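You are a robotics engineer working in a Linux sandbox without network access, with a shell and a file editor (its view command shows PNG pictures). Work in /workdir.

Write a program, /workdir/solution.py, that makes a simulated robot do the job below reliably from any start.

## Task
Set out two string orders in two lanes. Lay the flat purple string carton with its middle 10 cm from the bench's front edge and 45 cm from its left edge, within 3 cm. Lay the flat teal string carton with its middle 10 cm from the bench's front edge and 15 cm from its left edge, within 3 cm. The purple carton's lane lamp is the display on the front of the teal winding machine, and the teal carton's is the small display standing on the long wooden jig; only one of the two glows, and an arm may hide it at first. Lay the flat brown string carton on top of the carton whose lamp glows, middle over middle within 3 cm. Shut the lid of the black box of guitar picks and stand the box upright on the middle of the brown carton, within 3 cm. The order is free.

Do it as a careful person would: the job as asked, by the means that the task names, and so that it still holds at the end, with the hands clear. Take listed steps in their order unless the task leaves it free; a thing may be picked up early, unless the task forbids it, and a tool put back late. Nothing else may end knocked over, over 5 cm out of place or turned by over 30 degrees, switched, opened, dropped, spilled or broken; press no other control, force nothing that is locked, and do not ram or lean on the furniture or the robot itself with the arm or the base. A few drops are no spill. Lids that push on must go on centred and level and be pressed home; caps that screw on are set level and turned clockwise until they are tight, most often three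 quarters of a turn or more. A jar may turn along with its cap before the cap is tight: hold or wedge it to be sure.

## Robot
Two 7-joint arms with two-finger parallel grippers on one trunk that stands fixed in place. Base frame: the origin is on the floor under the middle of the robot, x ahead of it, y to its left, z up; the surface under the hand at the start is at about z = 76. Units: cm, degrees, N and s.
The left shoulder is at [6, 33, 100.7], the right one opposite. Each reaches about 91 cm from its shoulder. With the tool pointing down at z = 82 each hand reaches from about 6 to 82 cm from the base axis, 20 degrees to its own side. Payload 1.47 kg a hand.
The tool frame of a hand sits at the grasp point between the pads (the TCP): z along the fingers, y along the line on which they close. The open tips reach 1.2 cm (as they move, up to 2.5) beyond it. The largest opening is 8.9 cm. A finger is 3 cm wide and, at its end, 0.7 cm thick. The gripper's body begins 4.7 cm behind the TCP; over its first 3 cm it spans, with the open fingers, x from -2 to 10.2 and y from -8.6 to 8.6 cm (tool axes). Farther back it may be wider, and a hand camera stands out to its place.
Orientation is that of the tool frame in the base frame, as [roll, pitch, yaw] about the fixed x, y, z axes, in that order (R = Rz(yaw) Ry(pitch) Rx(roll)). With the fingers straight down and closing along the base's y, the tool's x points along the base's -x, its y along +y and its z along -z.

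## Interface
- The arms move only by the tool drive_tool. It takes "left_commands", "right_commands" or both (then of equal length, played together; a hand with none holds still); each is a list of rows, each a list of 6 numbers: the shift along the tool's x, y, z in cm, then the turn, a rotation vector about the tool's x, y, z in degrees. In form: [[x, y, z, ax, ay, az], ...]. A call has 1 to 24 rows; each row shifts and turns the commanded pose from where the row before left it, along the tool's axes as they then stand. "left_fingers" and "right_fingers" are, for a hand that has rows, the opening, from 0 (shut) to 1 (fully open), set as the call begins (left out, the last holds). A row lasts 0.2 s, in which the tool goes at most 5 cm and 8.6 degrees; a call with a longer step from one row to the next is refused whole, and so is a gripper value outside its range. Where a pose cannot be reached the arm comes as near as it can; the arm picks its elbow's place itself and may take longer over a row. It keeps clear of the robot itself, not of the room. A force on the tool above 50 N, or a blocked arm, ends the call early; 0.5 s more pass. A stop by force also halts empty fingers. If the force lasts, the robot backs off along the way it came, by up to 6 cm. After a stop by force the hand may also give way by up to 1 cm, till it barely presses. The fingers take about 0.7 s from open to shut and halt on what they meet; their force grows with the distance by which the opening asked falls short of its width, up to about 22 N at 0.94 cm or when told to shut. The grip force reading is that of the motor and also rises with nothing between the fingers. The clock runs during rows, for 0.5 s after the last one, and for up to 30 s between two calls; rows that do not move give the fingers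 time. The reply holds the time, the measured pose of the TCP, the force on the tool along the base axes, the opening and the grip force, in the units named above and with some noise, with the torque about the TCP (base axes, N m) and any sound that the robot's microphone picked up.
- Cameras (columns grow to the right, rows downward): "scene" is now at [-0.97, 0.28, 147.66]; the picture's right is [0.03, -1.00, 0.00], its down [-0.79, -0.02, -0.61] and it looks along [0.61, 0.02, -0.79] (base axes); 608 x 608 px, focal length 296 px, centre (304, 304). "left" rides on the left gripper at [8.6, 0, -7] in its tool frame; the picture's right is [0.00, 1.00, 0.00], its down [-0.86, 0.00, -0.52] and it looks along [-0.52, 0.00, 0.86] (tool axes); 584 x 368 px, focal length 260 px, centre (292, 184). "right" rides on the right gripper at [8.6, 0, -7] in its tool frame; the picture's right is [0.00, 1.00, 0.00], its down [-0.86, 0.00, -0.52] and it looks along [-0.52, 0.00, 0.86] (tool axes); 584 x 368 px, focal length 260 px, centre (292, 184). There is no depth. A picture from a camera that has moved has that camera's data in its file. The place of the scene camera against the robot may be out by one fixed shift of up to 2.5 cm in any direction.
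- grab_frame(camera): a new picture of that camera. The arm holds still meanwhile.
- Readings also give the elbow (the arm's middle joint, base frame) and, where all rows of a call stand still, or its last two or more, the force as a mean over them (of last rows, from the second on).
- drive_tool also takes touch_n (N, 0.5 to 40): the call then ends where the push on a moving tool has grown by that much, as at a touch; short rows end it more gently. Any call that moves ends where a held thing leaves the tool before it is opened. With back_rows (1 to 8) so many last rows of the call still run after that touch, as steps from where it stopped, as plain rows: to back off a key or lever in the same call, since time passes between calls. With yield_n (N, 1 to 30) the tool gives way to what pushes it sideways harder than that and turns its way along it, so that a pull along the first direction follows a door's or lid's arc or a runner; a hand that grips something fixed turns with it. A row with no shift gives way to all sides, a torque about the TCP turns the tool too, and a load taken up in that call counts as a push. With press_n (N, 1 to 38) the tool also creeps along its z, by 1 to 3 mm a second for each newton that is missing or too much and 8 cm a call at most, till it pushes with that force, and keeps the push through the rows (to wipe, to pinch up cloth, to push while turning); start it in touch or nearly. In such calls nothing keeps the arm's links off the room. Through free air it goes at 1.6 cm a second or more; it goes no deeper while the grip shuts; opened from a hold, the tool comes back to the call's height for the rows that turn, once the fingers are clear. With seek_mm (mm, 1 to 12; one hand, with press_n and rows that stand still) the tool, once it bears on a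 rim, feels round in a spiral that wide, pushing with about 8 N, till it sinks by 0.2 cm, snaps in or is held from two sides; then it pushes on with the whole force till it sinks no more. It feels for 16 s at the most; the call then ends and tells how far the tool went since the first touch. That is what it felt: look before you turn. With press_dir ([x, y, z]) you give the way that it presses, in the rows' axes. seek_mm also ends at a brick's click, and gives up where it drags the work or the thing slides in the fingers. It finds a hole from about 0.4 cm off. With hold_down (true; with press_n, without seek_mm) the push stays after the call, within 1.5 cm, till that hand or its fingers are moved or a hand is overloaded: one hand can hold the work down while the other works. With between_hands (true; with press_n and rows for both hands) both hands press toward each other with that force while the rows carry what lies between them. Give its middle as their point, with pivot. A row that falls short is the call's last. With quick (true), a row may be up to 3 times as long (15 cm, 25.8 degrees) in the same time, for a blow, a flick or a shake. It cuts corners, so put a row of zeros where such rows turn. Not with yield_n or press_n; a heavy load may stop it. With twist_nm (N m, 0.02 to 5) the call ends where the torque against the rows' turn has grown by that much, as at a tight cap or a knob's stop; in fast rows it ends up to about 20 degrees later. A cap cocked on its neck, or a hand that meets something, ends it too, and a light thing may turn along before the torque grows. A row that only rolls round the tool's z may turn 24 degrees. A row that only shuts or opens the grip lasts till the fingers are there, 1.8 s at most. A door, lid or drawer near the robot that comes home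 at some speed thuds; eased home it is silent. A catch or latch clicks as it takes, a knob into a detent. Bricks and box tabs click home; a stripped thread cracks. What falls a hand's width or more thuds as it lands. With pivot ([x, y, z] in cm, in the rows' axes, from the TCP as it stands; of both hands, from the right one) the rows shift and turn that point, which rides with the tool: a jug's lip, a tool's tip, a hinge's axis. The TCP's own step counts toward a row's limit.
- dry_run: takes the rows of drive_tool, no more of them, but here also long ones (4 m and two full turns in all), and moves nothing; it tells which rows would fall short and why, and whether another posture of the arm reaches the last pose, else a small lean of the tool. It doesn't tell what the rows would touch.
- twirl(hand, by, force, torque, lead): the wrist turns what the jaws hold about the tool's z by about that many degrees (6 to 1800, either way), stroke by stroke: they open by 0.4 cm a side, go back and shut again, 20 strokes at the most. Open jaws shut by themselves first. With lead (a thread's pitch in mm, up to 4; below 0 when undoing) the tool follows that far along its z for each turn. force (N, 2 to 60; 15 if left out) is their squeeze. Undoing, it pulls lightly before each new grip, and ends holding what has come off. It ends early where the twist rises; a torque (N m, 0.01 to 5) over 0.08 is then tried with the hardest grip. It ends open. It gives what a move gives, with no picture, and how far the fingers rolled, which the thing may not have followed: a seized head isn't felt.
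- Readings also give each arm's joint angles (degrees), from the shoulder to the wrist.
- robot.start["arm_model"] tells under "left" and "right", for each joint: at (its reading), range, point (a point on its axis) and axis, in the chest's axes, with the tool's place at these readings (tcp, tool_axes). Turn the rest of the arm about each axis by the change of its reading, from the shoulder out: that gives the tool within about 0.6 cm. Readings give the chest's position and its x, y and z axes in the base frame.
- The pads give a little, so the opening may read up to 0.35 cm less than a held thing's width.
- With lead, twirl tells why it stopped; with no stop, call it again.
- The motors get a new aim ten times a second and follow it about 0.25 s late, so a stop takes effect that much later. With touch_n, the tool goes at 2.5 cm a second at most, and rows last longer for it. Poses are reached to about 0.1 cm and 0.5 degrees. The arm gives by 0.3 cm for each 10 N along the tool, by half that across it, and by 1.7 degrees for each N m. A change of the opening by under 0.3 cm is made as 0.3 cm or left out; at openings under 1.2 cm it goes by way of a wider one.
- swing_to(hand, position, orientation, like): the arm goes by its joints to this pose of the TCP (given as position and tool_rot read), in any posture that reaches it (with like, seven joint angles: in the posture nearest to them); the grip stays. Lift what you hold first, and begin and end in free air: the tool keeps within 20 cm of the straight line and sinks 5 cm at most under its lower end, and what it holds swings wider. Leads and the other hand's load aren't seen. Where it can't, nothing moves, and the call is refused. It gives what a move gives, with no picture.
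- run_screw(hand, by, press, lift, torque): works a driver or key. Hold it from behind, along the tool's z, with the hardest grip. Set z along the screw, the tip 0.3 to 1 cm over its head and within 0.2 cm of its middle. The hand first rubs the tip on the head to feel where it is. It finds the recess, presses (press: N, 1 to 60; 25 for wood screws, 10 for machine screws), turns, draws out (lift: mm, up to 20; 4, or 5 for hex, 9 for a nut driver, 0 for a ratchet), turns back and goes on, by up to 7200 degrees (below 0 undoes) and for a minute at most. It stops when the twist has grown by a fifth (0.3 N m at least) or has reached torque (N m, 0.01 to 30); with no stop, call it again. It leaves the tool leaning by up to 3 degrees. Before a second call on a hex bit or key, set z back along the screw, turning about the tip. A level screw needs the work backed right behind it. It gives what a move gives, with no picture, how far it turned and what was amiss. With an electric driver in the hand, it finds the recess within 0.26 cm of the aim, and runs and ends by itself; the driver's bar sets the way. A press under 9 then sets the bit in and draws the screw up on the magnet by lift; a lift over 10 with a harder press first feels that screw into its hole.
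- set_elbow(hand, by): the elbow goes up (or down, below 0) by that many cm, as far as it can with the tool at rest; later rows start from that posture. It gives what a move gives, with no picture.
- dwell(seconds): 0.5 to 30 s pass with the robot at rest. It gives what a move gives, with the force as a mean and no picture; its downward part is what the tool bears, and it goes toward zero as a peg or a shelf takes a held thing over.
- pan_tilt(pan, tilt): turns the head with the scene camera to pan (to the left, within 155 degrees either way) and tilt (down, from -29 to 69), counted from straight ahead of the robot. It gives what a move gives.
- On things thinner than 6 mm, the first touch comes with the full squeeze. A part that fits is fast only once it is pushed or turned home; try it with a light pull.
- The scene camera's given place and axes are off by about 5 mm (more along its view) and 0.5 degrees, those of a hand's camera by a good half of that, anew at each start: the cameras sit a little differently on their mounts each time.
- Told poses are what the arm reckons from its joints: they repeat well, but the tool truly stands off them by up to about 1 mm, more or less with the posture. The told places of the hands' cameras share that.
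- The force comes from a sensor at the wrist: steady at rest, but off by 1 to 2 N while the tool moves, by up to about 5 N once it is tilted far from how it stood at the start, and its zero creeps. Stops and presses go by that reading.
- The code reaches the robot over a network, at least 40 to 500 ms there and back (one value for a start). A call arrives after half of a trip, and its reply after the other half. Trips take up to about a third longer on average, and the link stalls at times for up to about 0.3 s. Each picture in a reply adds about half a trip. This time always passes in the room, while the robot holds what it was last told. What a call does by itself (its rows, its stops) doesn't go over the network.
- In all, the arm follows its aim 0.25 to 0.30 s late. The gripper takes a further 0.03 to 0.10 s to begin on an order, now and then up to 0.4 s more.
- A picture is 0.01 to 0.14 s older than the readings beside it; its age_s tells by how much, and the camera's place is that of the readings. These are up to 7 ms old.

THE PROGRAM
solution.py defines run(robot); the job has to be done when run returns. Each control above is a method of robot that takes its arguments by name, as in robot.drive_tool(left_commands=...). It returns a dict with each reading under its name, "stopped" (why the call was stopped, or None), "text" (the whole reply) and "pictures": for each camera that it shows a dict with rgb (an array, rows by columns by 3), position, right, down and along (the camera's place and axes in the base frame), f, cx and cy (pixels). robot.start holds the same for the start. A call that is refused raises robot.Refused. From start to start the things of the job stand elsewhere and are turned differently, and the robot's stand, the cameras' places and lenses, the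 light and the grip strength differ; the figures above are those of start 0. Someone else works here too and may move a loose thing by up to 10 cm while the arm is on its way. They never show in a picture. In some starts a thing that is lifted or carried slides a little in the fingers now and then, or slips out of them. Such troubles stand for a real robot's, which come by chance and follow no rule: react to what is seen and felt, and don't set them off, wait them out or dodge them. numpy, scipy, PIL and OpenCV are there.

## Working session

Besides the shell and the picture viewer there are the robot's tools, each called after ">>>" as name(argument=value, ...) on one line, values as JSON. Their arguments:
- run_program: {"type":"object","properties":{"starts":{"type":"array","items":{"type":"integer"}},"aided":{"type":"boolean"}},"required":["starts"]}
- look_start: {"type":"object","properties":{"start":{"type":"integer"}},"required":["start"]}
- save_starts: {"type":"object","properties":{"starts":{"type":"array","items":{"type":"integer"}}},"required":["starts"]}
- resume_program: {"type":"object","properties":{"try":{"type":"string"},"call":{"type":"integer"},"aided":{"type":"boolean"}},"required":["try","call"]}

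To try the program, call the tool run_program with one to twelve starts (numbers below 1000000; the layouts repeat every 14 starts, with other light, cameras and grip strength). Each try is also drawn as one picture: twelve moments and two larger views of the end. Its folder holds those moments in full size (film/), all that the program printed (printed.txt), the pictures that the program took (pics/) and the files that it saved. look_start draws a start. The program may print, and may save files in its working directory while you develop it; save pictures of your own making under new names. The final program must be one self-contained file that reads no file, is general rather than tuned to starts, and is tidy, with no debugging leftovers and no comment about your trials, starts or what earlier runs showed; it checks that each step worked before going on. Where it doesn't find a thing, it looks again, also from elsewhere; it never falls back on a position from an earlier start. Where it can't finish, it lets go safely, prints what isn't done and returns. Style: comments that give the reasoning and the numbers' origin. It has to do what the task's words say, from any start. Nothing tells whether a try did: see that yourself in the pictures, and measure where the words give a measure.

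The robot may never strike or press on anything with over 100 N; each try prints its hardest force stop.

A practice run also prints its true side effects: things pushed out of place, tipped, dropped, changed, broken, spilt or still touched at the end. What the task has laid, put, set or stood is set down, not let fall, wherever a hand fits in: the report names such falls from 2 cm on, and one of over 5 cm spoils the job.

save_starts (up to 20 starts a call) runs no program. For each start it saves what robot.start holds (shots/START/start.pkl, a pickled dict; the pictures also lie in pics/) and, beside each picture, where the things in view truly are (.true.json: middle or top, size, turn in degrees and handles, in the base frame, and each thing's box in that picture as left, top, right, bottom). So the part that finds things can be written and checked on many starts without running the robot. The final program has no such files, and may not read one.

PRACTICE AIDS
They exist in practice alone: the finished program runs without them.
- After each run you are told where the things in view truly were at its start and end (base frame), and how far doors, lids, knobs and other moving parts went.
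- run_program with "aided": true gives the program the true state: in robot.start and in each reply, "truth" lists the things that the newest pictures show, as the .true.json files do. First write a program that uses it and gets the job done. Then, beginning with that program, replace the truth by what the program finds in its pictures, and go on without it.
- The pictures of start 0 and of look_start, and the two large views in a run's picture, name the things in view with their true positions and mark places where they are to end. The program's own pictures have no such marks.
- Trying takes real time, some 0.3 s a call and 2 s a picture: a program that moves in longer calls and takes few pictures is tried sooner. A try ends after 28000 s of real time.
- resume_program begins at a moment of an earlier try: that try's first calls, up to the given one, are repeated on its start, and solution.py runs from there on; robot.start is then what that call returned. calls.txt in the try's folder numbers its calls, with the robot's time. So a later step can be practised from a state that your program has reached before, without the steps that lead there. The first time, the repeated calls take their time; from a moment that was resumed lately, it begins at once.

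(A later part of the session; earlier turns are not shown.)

View /workdir/dev/lamps14.png

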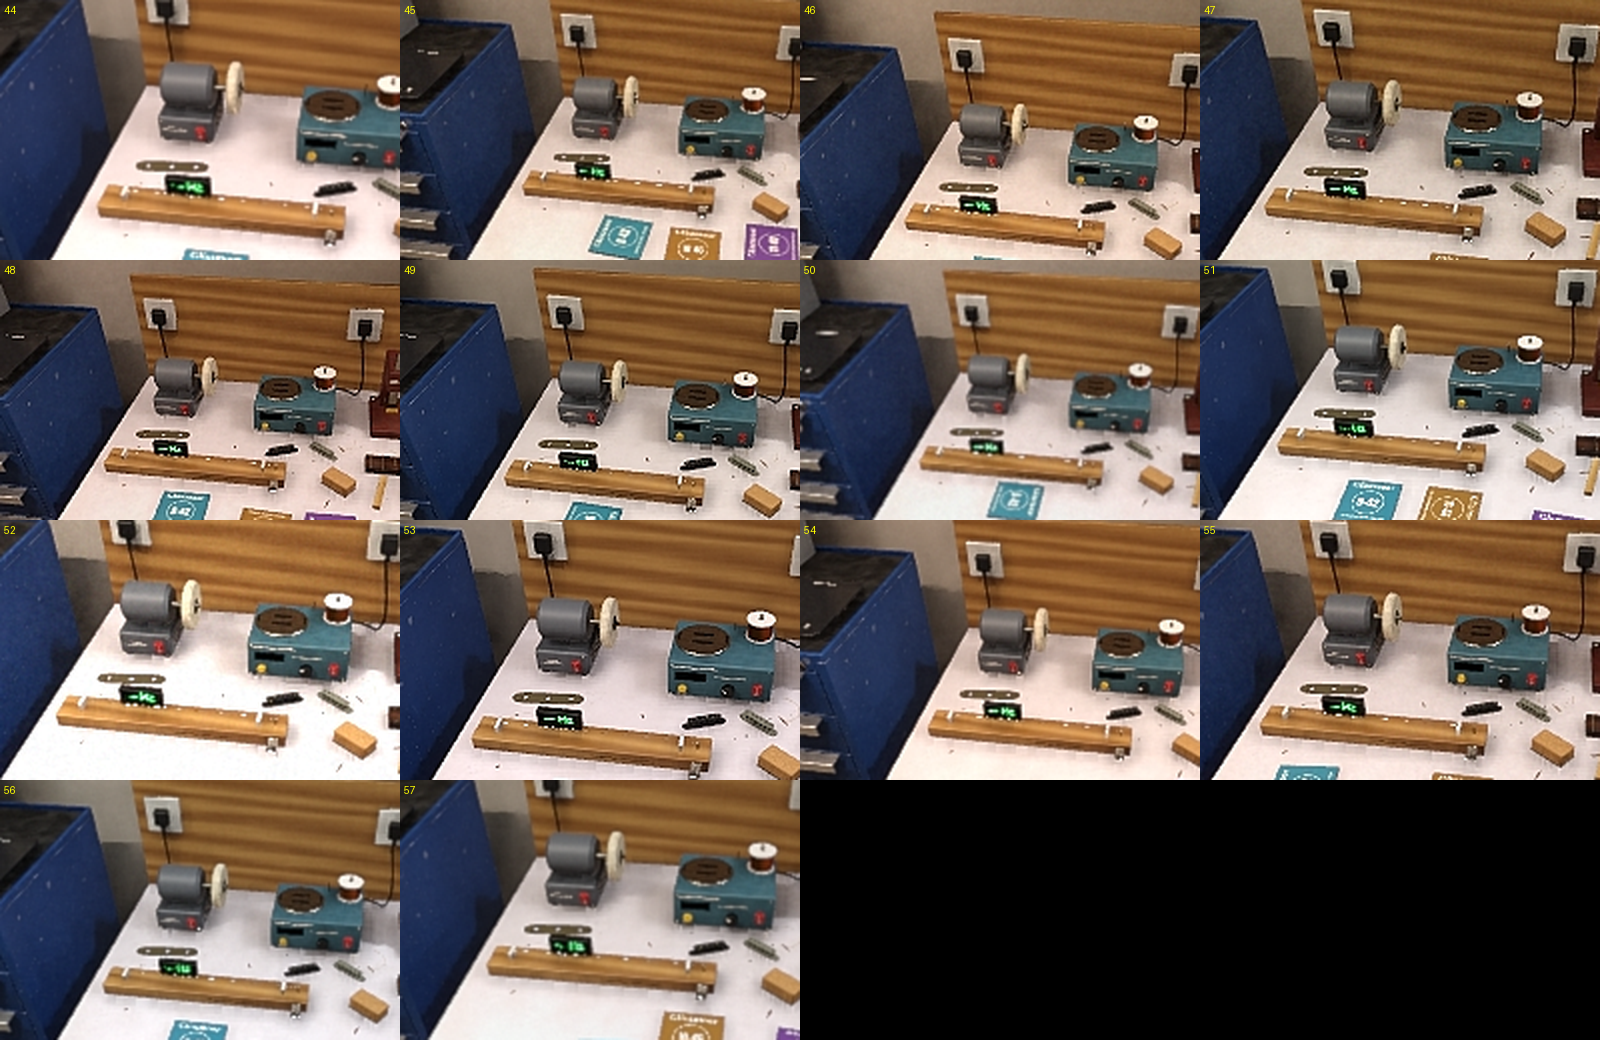

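>>> run_program(starts=[58,59,60,61,62,63,64,65,66,67,68,69])

```text
start 58: the program ran to its end; ended at 260 s after 132 calls; force stops 0; side effects: none; picture: runs/026_start58/film.png
truly, at the start (base frame, cm): string pack middle [62.0, 19.0, 76.4], turned -90.0 degrees; workbench top [79.6, -17.5, 76.0], turned -90.0 degrees; string pack middle [53.5, -3.0, 76.4], turned -3.0 degrees; string pack middle [62.0, -15.0, 76.4], turned -90.0 degrees; pick box lid middle [45.7, -35.7, 82.9], turned to 100.1 degrees (shut 0.0, open 110.0); pick box middle [51.1, -36.0, 77.3], turned 87.0 degrees; guitar pick middle [49.6, -34.7, 76.5], turned -171.0 degrees; guitar pick middle [52.7, -37.4, 76.5], turned 119.0 degrees; sanding stick middle [74.2, -22.2, 76.6], turned -12.0 degrees; wax tin middle [75.0, -32.0, 77.0], turned -90.0 degrees; felt dauber middle [72.5, -42.5, 78.0], turned -38.0 degrees; sanding block middle [75.5, -13.0, 77.4], turned -127.0 degrees; jig tuning key middle [70.8, 1.2, 77.5], turned to 0.0 degrees (shut 0.0, open 360.0); fretboard sample middle [83.0, -23.0, 77.0], turned -90.0 degrees
truly, at the end (base frame, cm): string pack middle [51.2, 30.5, 76.4], turned -89.0 degrees; workbench top [79.6, -17.5, 76.0], turned -90.0 degrees; string pack middle [51.0, 30.2, 77.2], turned 0.0 degrees; string pack middle [51.2, 0.1, 76.4], turned -90.0 degrees; pick box lid middle [51.2, 30.3, 80.7], turned to -0.0 degrees (shut 0.0, open 110.0); pick box middle [51.1, 30.3, 78.9], turned 90.0 degrees
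truly, parts that move: pick box lid turns from 0 (shut) to 110 (open) degrees: 100.1 at the start, -0 to 100.1 on the way, -0 at the end; jig tuning key turns from 0 (shut) to 360 (open) degrees: 0 at the start, 0 to 0 on the way, 0 at the end; polisher switch turns from -11 (shut) to 11 (open) degrees: -11 at the start, -11 to -11 on the way, -11 at the end; speed dial turns from 0 (shut) to 120 (open) degrees: 0 at the start, 0 to 0 on the way, 0 at the end; polishing wheel turns from 0 (shut) to 360 (open) degrees: 0 at the start, 0 to 0 on the way, 0 at the end; winder faceplate turns from 0 (shut) to 360 (open) degrees: 0 at the start, 0 to 0 on the way, 0 at the end
The job is done.

start 59: the program ran to its end; ended at 290 s after 132 calls; force stops 0; side effects: none; picture: runs/026_start59/film.png
truly, at the start (base frame, cm): string pack middle [68.2, 21.7, 76.4], turned -5.0 degrees; workbench top [84.6, -12.5, 76.0], turned -90.0 degrees; string pack middle [67.0, 7.0, 76.4], turned -90.0 degrees; string pack middle [70.2, -8.3, 76.4], turned -1.0 degrees; pick box lid middle [49.6, -35.6, 82.9], turned to 100.1 degrees (shut 0.0, open 110.0); pick box middle [51.8, -40.5, 77.3], turned 24.0 degrees; guitar pick middle [52.3, -38.6, 76.5], turned 126.0 degrees; guitar pick middle [51.3, -42.5, 76.5], turned 56.0 degrees; felt dauber middle [77.5, -37.5, 78.0], turned -38.0 degrees; wax tin middle [80.0, -27.0, 77.0], turned -90.0 degrees; jig tuning key middle [75.8, 6.2, 77.5], turned to 0.0 degrees (shut 0.0, open 360.0); sanding stick middle [79.2, -17.2, 76.6], turned -12.0 degrees; polishing pad middle [81.5, -48.5, 77.3]; jack nut middle [77.5, -59.5, 78.0], turned -118.0 degrees; sanding block middle [80.5, -8.0, 77.4], turned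 -127.0 degrees; jack test block middle [77.5, -59.5, 77.1], turned -118.0 degrees
truly, at the end (base frame, cm): string pack middle [55.9, 35.4, 76.4], turned 0.0 degrees; workbench top [84.6, -12.5, 76.0], turned -90.0 degrees; string pack middle [55.8, 35.3, 77.2], turned -90.0 degrees; string pack middle [56.6, 5.8, 76.4], turned 0.0 degrees; pick box lid middle [55.6, 35.4, 80.7], turned to -0.0 degrees (shut 0.0, open 110.0); pick box middle [55.6, 35.4, 78.9], turned 90.0 degrees
truly, parts that move: pick box lid turns from 0 (shut) to 110 (open) degrees: 100.1 at the start, -0 to 100.1 on the way, -0 at the end; jig tuning key turns from 0 (shut) to 360 (open) degrees: 0 at the start, 0 to 0 on the way, 0 at the end; winder faceplate turns from 0 (shut) to 360 (open) degrees: 0 at the start, 0 to 0 on the way, 0 at the end; polishing wheel turns from 0 (shut) to 360 (open) degrees: 0 at the start, 0 to 0 on the way, 0 at the end; press ram slides from 0 (shut) to 27 (open) mm: 0 at the start, 0 to 0 on the way, 0 at the end
Looking again: box: a little off where it was seen
The job is done.

start 60: the program ran to its end; ended at 235 s after 121 calls; force stops 0; side effects: none; picture: runs/026_start60/film.png
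truly, at the start (base frame, cm): string pack middle [57.0, 24.0, 76.4], turned -90.0 degrees; workbench top [74.6, -12.5, 76.0], turned -90.0 degrees; string pack middle [55.9, 8.0, 76.4], turned 89.0 degrees; string pack middle [57.0, -10.0, 76.4], turned -90.0 degrees; pick box lid middle [49.8, -44.2, 82.9], turned to 100.1 degrees (shut 0.0, open 110.0); pick box middle [45.4, -41.1, 77.3], turned -126.0 degrees; jig tuning key middle [65.8, 6.2, 77.5], turned to 0.0 degrees (shut 0.0, open 360.0); guitar pick middle [44.8, -39.1, 76.5], turned -94.0 degrees; guitar pick middle [45.9, -43.0, 76.5], turned -24.0 degrees; sanding block middle [70.5, -8.0, 77.4], turned -127.0 degrees; felt dauber middle [67.5, -37.5, 78.0], turned -38.0 degrees; sanding stick middle [69.2, -17.2, 76.6], turned -12.0 degrees; wax tin middle [70.0, -27.0, 77.0], turned -90.0 degrees; string jig middle [70.8, 25.0, 79.3], turned -90.0 degrees; polishing pad middle [71.5, -48.5, 77.3]; pickup bobbin middle [80.5, 6.0, 76.8], turned -68.0 degrees
truly, at the end (base frame, cm): string pack middle [46.0, 35.4, 76.4], turned -88.0 degrees; workbench top [74.6, -12.5, 76.0], turned -90.0 degrees; string pack middle [46.1, 35.1, 77.2], turned 89.0 degrees; string pack middle [46.3, 5.5, 76.4], turned -91.0 degrees; pick box lid middle [46.2, 34.9, 80.7], turned to -0.0 degrees (shut 0.0, open 110.0); pick box middle [46.3, 34.9, 78.9], turned -91.0 degrees
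truly, parts that move: pick box lid turns from 0 (shut) to 110 (open) degrees: 100.1 at the start, -0 to 100.1 on the way, -0 at the end; jig tuning key turns from 0 (shut) to 360 (open) degrees: 0 at the start, 0 to 0 on the way, 0 at the end; speed dial turns from 0 (shut) to 120 (open) degrees: 0 at the start, 0 to 0 on the way, 0 at the end; polishing wheel turns from 0 (shut) to 360 (open) degrees: 0 at the start, 0 to 0 on the way, 0 at the end
The job is done.

start 61: the program ran to its end; ended at 240 s after 119 calls; force stops 0; side effects: none; picture: runs/026_start61/film.png
truly, at the start (base frame, cm): string pack middle [56.9, 24.4, 76.4], turned -95.0 degrees; workbench top [79.6, -7.5, 76.0], turned -90.0 degrees; string pack middle [62.0, 12.0, 76.4], turned -90.0 degrees; string pack middle [45.7, -8.4, 76.4], turned 87.0 degrees; pick box lid middle [56.4, -49.3, 82.9], turned to 100.1 degrees (shut 0.0, open 110.0); pick box middle [57.4, -44.0, 77.3], turned 170.0 degrees; guitar pick middle [55.9, -45.3, 76.5], turned -88.0 degrees; guitar pick middle [58.9, -42.6, 76.5], turned -158.0 degrees
truly, at the end (base frame, cm): string pack middle [51.4, 39.7, 76.4], turned -90.0 degrees; workbench top [79.6, -7.5, 76.0], turned -90.0 degrees; string pack middle [51.2, 39.8, 77.2], turned -90.0 degrees; string pack middle [50.8, 9.8, 76.4], turned 90.0 degrees; pick box lid middle [50.9, 40.0, 80.7], turned to -0.0 degrees (shut 0.0, open 110.0); pick box middle [51.0, 40.0, 78.9], turned -90.0 degrees
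truly, parts that move: pick box lid turns from 0 (shut) to 110 (open) degrees: 100.1 at the start, -0 to 100.1 on the way, -0 at the end; jig tuning key turns from 0 (shut) to 360 (open) degrees: 0 at the start, 0 to 0 on the way, 0 at the end; polisher switch turns from -11 (shut) to 11 (open) degrees: -11 at the start, -11 to -11 on the way, -11 at the end; winder faceplate turns from 0 (shut) to 360 (open) degrees: 0 at the start, 0 to 0 on the way, 0 at the end
The job is done.

start 62: the program ran to its end; ended at 265 s after 130 calls; force stops 0; side effects: none; picture: runs/026_start62/film.png
truly, at the start (base frame, cm): string pack middle [63.1, 29.8, 76.4], turned -88.0 degrees; workbench top [79.6, -7.5, 76.0], turned -90.0 degrees; string pack middle [60.0, 11.9, 76.4], turned 87.0 degrees; string pack middle [60.8, -1.7, 76.4], turned 2.0 degrees; pick box lid middle [59.8, -24.9, 82.9], turned to 100.1 degrees (shut 0.0, open 110.0); pick box middle [55.3, -22.1, 77.3], turned -122.0 degrees; guitar pick middle [54.6, -20.2, 76.5], turned -90.0 degrees; guitar pick middle [55.9, -24.0, 76.5], turned -20.0 degrees; jig tuning key middle [70.8, 11.2, 77.5], turned to 0.0 degrees (shut 0.0, open 360.0)
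truly, at the end (base frame, cm): string pack middle [51.5, 39.9, 76.4], turned -86.0 degrees; workbench top [79.6, -7.5, 76.0], turned -90.0 degrees; string pack middle [51.3, 39.6, 77.2], turned 90.0 degrees; string pack middle [51.2, 9.6, 76.4], turned 0.0 degrees; pick box lid middle [51.4, 39.3, 80.7], turned to -0.0 degrees (shut 0.0, open 110.0); pick box middle [51.4, 39.3, 78.9], turned -90.0 degrees
truly, parts that move: pick box lid turns from 0 (shut) to 110 (open) degrees: 100.1 at the start, -0 to 100.1 on the way, -0 at the end; jig tuning key turns from 0 (shut) to 360 (open) degrees: 0 at the start, 0 to 0 on the way, 0 at the end; polisher switch turns from -11 (shut) to 11 (open) degrees: -11 at the start, -11 to -11 on the way, -11 at the end; speed dial turns from 0 (shut) to 120 (open) degrees: 0 at the start, 0 to 0 on the way, 0 at the end; polishing wheel turns from 0 (shut) to 360 (open) degrees: 0 at the start, 0 to 0 on the way, 0 at the end; winder faceplate turns from 0 (shut) to 360 (open) degrees: 0 at the start, 0 to 0 on the way, 0 at the end
The job is done.

start 63: the program ran to its end; ended at 236 s after 119 calls; force stops 0; side effects: none; picture: runs/026_start63/film.png
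truly, at the start (base frame, cm): string pack middle [59.8, 25.4, 76.4], turned 177.0 degrees; workbench top [74.6, -12.5, 76.0], turned -90.0 degrees; string pack middle [43.7, 9.7, 76.4], turned 92.0 degrees; string pack middle [45.4, -10.2, 76.4], turned 179.0 degrees; pick box lid middle [46.6, -38.7, 82.9], turned to 100.1 degrees (shut 0.0, open 110.0); pick box middle [48.2, -43.8, 77.3], turned 17.0 degrees; guitar pick middle [48.9, -42.0, 76.5], turned 119.0 degrees; guitar pick middle [47.5, -45.7, 76.5], turned 49.0 degrees; jig tuning key middle [65.8, 6.2, 77.5], turned to 0.0 degrees (shut 0.0, open 360.0); felt dauber middle [67.5, -37.5, 78.0], turned -38.0 degrees; wax tin middle [70.0, -27.0, 77.0], turned -90.0 degrees; sanding stick middle [69.2, -17.2, 76.6], turned -12.0 degrees; sanding block middle [70.5, -8.0, 77.4], turned -127.0 degrees; polishing pad middle [71.5, -48.5, 77.3]; string jig middle [70.8, 25.0, 79.3], turned -90.0 degrees; jack nut middle [67.5, -59.5, 78.0], turned -118.0 degrees
truly, at the end (base frame, cm): string pack middle [46.1, 34.7, 76.4], turned 178.0 degrees; workbench top [74.6, -12.5, 76.0], turned -90.0 degrees; string pack middle [45.8, 35.0, 77.2], turned 90.0 degrees; string pack middle [46.2, 5.1, 76.4], turned 179.0 degrees; pick box lid middle [45.7, 35.4, 80.7], turned to -0.0 degrees (shut 0.0, open 110.0); pick box middle [45.7, 35.4, 78.9], turned 91.0 degrees
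truly, parts that move: pick box lid turns from 0 (shut) to 110 (open) degrees: 100.1 at the start, -0 to 100.1 on the way, -0 at the end; jig tuning key turns from 0 (shut) to 360 (open) degrees: 0 at the start, 0 to 0 on the way, 0 at the end; polishing wheel turns from 0 (shut) to 360 (open) degrees: 0 at the start, 0 to 0 on the way, 0 at the end; speed dial turns from 0 (shut) to 120 (open) degrees: 0 at the start, 0 to 0 on the way, 0 at the end
The job is done.

start 64: the program ran to its end; ended at 282 s after 120 calls; force stops 0; side effects: none; picture: runs/026_start64/film.png
truly, at the start (base frame, cm): string pack middle [66.0, 21.7, 76.4], turned 179.0 degrees; workbench top [79.6, -12.5, 76.0], turned -90.0 degrees; string pack middle [52.5, 3.7, 76.4], turned -3.0 degrees; string pack middle [55.1, -21.8, 76.4], turned -178.0 degrees; pick box lid middle [50.0, -43.4, 82.9], turned to 100.1 degrees (shut 0.0, open 110.0); pick box middle [46.9, -39.0, 77.3], turned -145.0 degrees; guitar pick middle [47.0, -36.9, 76.5], turned -113.0 degrees; guitar pick middle [46.8, -41.0, 76.5], turned -43.0 degrees; jig tuning key middle [70.8, 6.2, 77.5], turned to 0.0 degrees (shut 0.0, open 360.0); sanding block middle [75.5, -8.0, 77.4], turned -127.0 degrees; felt dauber middle [72.5, -37.5, 78.0], turned -38.0 degrees; wax tin middle [75.0, -27.0, 77.0], turned -90.0 degrees; sanding stick middle [74.2, -17.2, 76.6], turned -12.0 degrees; string jig middle [75.8, 25.0, 79.3], turned -90.0 degrees
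truly, at the end (base frame, cm): string pack middle [51.2, 34.9, 76.4], turned -178.0 degrees; workbench top [79.6, -12.5, 76.0], turned -90.0 degrees; string pack middle [51.1, 35.2, 77.2], turned -1.0 degrees; string pack middle [51.1, 5.9, 76.4], turned 179.0 degrees; pick box lid middle [51.0, 35.4, 80.7], turned to -0.0 degrees (shut 0.0, open 110.0); pick box middle [51.0, 35.4, 78.9], turned -90.0 degrees
truly, parts that move: pick box lid turns from 0 (shut) to 110 (open) degrees: 100.1 at the start, -0 to 100.1 on the way, -0 at the end; jig tuning key turns from 0 (shut) to 360 (open) degrees: 0 at the start, 0 to 0 on the way, 0 at the end; polisher switch turns from -11 (shut) to 11 (open) degrees: -11 at the start, -11 to -11 on the way, -11 at the end; speed dial turns from 0 (shut) to 120 (open) degrees: 0 at the start, 0 to 0 on the way, 0 at the end; polishing wheel turns from 0 (shut) to 360 (open) degrees: 0 at the start, 0 to 0 on the way, 0 at the end; winder faceplate turns from 0 (shut) to 360 (open) degrees: 0 at the start, 0 to 0 on the way, 0 at the end
The job is done.

start 65: the program ran to its end; ended at 296 s after 142 calls; force stops 0; side effects: none; picture: runs/026_start65/film.png
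truly, at the start (base frame, cm): string pack middle [67.0, 29.0, 76.4], turned -90.0 degrees; workbench top [84.6, -7.5, 76.0], turned -90.0 degrees; string pack middle [66.9, 13.8, 76.4], turned 177.0 degrees; string pack middle [62.9, -5.9, 76.4], turned -97.0 degrees; pick box lid middle [57.8, -17.3, 82.9], turned to 100.1 degrees (shut 0.0, open 110.0); pick box middle [52.7, -19.0, 77.3], turned -72.0 degrees; guitar pick middle [50.7, -18.3, 76.5], turned -40.0 degrees; guitar pick middle [54.5, -19.7, 76.5], turned 30.0 degrees
truly, at the end (base frame, cm): string pack middle [56.4, 39.8, 76.4], turned -91.0 degrees; workbench top [84.6, -7.5, 76.0], turned -90.0 degrees; string pack middle [56.1, 39.9, 77.2], turned 179.0 degrees; string pack middle [56.0, 10.5, 76.4], turned -90.0 degrees; pick box lid middle [55.9, 39.9, 80.7], turned to -0.0 degrees (shut 0.0, open 110.0); pick box middle [55.9, 39.9, 78.9], turned -90.0 degrees
truly, parts that move: pick box lid turns from 0 (shut) to 110 (open) degrees: 100.1 at the start, -0 to 100.1 on the way, -0 at the end; jig tuning key turns from 0 (shut) to 360 (open) degrees: 0 at the start, 0 to 0 on the way, 0 at the end; speed dial turns from 0 (shut) to 120 (open) degrees: 0 at the start, 0 to 0 on the way, 0 at the end; winder faceplate turns from 0 (shut) to 360 (open) degrees: 0 at the start, 0 to 0 on the way, 0 at the end; polishing wheel turns from 0 (shut) to 360 (open) degrees: 0 at the start, 0 to 0 on the way, 0 at the end
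The job is done.

start 66: the program ran to its end; ended at 326 s after 143 calls; force stops 0; side effects: none; picture: runs/026_start66/film.png
truly, at the start (base frame, cm): string pack middle [48.2, 27.4, 76.4], turned 90.0 degrees; workbench top [79.6, -7.5, 76.0], turned -90.0 degrees; string pack middle [51.4, 7.7, 76.4], turned -2.0 degrees; string pack middle [54.2, -5.5, 76.4], turned -12.0 degrees; pick box lid middle [48.1, -37.5, 82.9], turned to 100.1 degrees (shut 0.0, open 110.0); pick box middle [53.5, -37.7, 77.3], turned 88.0 degrees; guitar pick middle [52.0, -36.4, 76.5], turned -170.0 degrees; guitar pick middle [55.1, -39.0, 76.5], turned 120.0 degrees
truly, at the end (base frame, cm): string pack middle [51.2, 39.9, 76.4], turned 90.0 degrees; workbench top [79.6, -7.5, 76.0], turned -90.0 degrees; string pack middle [51.3, 40.0, 77.2], turned 0.0 degrees; string pack middle [51.3, 10.3, 76.4], turned 0.0 degrees; pick box lid middle [51.5, 40.0, 80.7], turned to -0.0 degrees (shut 0.0, open 110.0); pick box middle [51.4, 40.0, 78.9], turned 90.0 degrees
truly, parts that move: pick box lid turns from 0 (shut) to 110 (open) degrees: 100.1 at the start, -0 to 100.1 on the way, -0 at the end; jig tuning key turns from 0 (shut) to 360 (open) degrees: 0 at the start, 0 to 0 on the way, 0 at the end; polisher switch turns from -11 (shut) to 11 (open) degrees: -11 at the start, -11 to -11 on the way, -11 at the end; speed dial turns from 0 (shut) to 120 (open) degrees: 0 at the start, 0 to 0 on the way, 0 at the end
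The job is done.

start 67: the program ran to its end; ended at 275 s after 123 calls; force stops 0; side effects: none; picture: runs/026_start67/film.png
truly, at the start (base frame, cm): string pack middle [57.0, 24.0, 76.4], turned -90.0 degrees; workbench top [74.6, -12.5, 76.0], turned -90.0 degrees; string pack middle [59.2, 2.4, 76.4], turned -94.0 degrees; string pack middle [42.6, -10.3, 76.4], turned -104.0 degrees; pick box lid middle [62.5, -34.8, 82.9], turned to 100.1 degrees (shut 0.0, open 110.0); pick box middle [57.2, -34.5, 77.3], turned -93.0 degrees; guitar pick middle [55.6, -33.2, 76.5], turned -61.0 degrees; guitar pick middle [58.7, -35.8, 76.5], turned 9.0 degrees; jig tuning key middle [65.8, 6.2, 77.5], turned to 0.0 degrees (shut 0.0, open 360.0); felt dauber middle [67.5, -37.5, 78.0], turned -38.0 degrees; wax tin middle [70.0, -27.0, 77.0], turned -90.0 degrees; sanding block middle [70.5, -8.0, 77.4], turned -127.0 degrees; sanding stick middle [69.2, -17.2, 76.6], turned -12.0 degrees; string jig middle [70.8, 25.0, 79.3], turned -90.0 degrees
truly, at the end (base frame, cm): string pack middle [46.2, 35.0, 76.4], turned -86.0 degrees; workbench top [74.6, -12.5, 76.0], turned -90.0 degrees; string pack middle [45.9, 35.1, 77.2], turned -90.0 degrees; string pack middle [46.2, 5.5, 76.4], turned -90.0 degrees; pick box lid middle [45.9, 35.2, 80.7], turned to -0.0 degrees (shut 0.0, open 110.0); pick box middle [46.0, 35.2, 78.9], turned -90.0 degrees
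truly, parts that move: pick box lid turns from 0 (shut) to 110 (open) degrees: 100.1 at the start, -0 to 100.1 on the way, -0 at the end; jig tuning key turns from 0 (shut) to 360 (open) degrees: 0 at the start, 0 to 0 on the way, 0 at the end; polisher switch turns from -11 (shut) to 11 (open) degrees: -11 at the start, -11 to -11 on the way, -11 at the end; speed dial turns from 0 (shut) to 120 (open) degrees: 0 at the start, 0 to 0 on the way, 0 at the end; polishing wheel turns from 0 (shut) to 360 (open) degrees: 0 at the start, 0 to 0 on the way, 0 at the end; winder faceplate turns from 0 (shut) to 360 (open) degrees: 0 at the start, 0 to 0 on the way, 0 at the end
The job is done.

start 68: the program ran to its end; ended at 287 s after 132 calls; force stops 0; side effects: none; picture: runs/026_start68/film.png
truly, at the start (base frame, cm): string pack middle [56.8, 20.3, 76.4], turned 93.0 degrees; workbench top [79.6, -17.5, 76.0], turned -90.0 degrees; string pack middle [59.1, -2.4, 76.4], turned 1.0 degrees; string pack middle [62.0, -15.0, 76.4], turned -90.0 degrees; pick box lid middle [50.6, -26.6, 82.9], turned to 100.1 degrees (shut 0.0, open 110.0); pick box middle [47.3, -22.4, 77.3], turned -142.0 degrees; guitar pick middle [47.3, -24.4, 76.5], turned -40.0 degrees; guitar pick middle [47.3, -20.3, 76.5], turned -110.0 degrees; sanding stick middle [74.2, -22.2, 76.6], turned -12.0 degrees; wax tin middle [75.0, -32.0, 77.0], turned -90.0 degrees; felt dauber middle [72.5, -42.5, 78.0], turned -38.0 degrees; sanding block middle [75.5, -13.0, 77.4], turned -127.0 degrees; jig tuning key middle [70.8, 1.2, 77.5], turned to 0.0 degrees (shut 0.0, open 360.0); string jig middle [75.8, 20.0, 79.3], turned -90.0 degrees; new fret middle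 [83.0, -23.0, 77.9], slid to 0.0 (shut 0.0, open 0.2); fretboard sample middle [83.0, -23.0, 77.0], turned -90.0 degrees
truly, at the end (base frame, cm): string pack middle [51.1, 30.2, 76.4], turned 90.0 degrees; workbench top [79.6, -17.5, 76.0], turned -90.0 degrees; string pack middle [51.0, 30.3, 77.2], turned 0.0 degrees; string pack middle [51.0, 0.8, 76.4], turned -90.0 degrees; pick box lid middle [51.0, 30.5, 80.7], turned to -0.0 degrees (shut 0.0, open 110.0); pick box middle [51.1, 30.5, 78.9], turned -90.0 degrees
truly, parts that move: pick box lid turns from 0 (shut) to 110 (open) degrees: 100.1 at the start, -0 to 100.1 on the way, -0 at the end; jig tuning key turns from 0 (shut) to 360 (open) degrees: 0 at the start, 0 to 0 on the way, 0 at the end; new fret slides from 0 (shut) to 2 (open) mm: 0 at the start, 0 to 0 on the way, 0 at the end; polisher switch turns from -11 (shut) to 11 (open) degrees: -11 at the start, -11 to -11 on the way, -11 at the end; speed dial turns from 0 (shut) to 120 (open) degrees: 0 at the start, 0 to 0 on the way, 0 at the end
The job is done.

start 69: the program ran to its end; ended at 312 s after 130 calls; force stops 0; side effects: none; picture: runs/026_start69/film.png
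truly, at the start (base frame, cm): string pack middle [60.7, 38.6, 76.4], turned 5.0 degrees; workbench top [79.6, -7.5, 76.0], turned -90.0 degrees; string pack middle [62.0, 12.0, 76.4], turned -90.0 degrees; string pack middle [62.0, -5.0, 76.4], turned -90.0 degrees; pick box lid middle [53.4, -33.6, 82.9], turned to 100.1 degrees (shut 0.0, open 110.0); pick box middle [48.2, -34.9, 77.3], turned -76.0 degrees; guitar pick middle [46.3, -34.1, 76.5], turned -44.0 degrees; guitar pick middle [50.0, -35.7, 76.5], turned 26.0 degrees
truly, at the end (base frame, cm): string pack middle [51.4, 40.6, 76.4], turned 0.0 degrees; workbench top [79.6, -7.5, 76.0], turned -90.0 degrees; string pack middle [51.5, 40.3, 77.2], turned -90.0 degrees; string pack middle [51.5, 9.6, 76.4], turned -89.0 degrees; pick box lid middle [51.8, 40.0, 80.7], turned to -0.0 degrees (shut 0.0, open 110.0); pick box middle [51.9, 40.0, 78.9], turned -90.0 degrees
truly, parts that move: pick box lid turns from 0 (shut) to 110 (open) degrees: 100.1 at the start, -0 to 100.1 on the way, -0 at the end; jig tuning key turns from 0 (shut) to 360 (open) degrees: 0 at the start, 0 to 0 on the way, 0 at the end; speed dial turns from 0 (shut) to 120 (open) degrees: 0 at the start, 0 to 0 on the way, 0 at the end; winder faceplate turns from 0 (shut) to 360 (open) degrees: 0 at the start, 0 to 0 on the way, 0 at the end; polishing wheel turns from 0 (shut) to 360 (open) degrees: 0 at the start, 0 to 0 on the way, 0 at the end
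The job is done.
```

```bash
cd /workdir; ls runs/026_start59/film | tail -4; python3 - <<'E'
import glob,numpy as np
from PIL import Image, ImageDraw
tiles=[]
for s in range(58,70):
    d=f'runs/026_start{s}'
    f=sorted(glob.glob(d+'/pics/*_left.png'))[-1]
    im=Image.open(f).convert('RGB').crop((92,0,492,230))
    ImageDraw.Draw(im).text((4,4),str(s),fill='red')
    tiles.append(np.array(im))
Image.fromarray(np.vstack([np.hstack(tiles[i:i+3]) for i in range(0,12,3)])).save('dev/ends58.png')
E
cmp solution.py runs/026_start59/solution.py && echo same
```

```text
08_167s.png
09_214s.png
10_255s.png
11_290s.png
same
```

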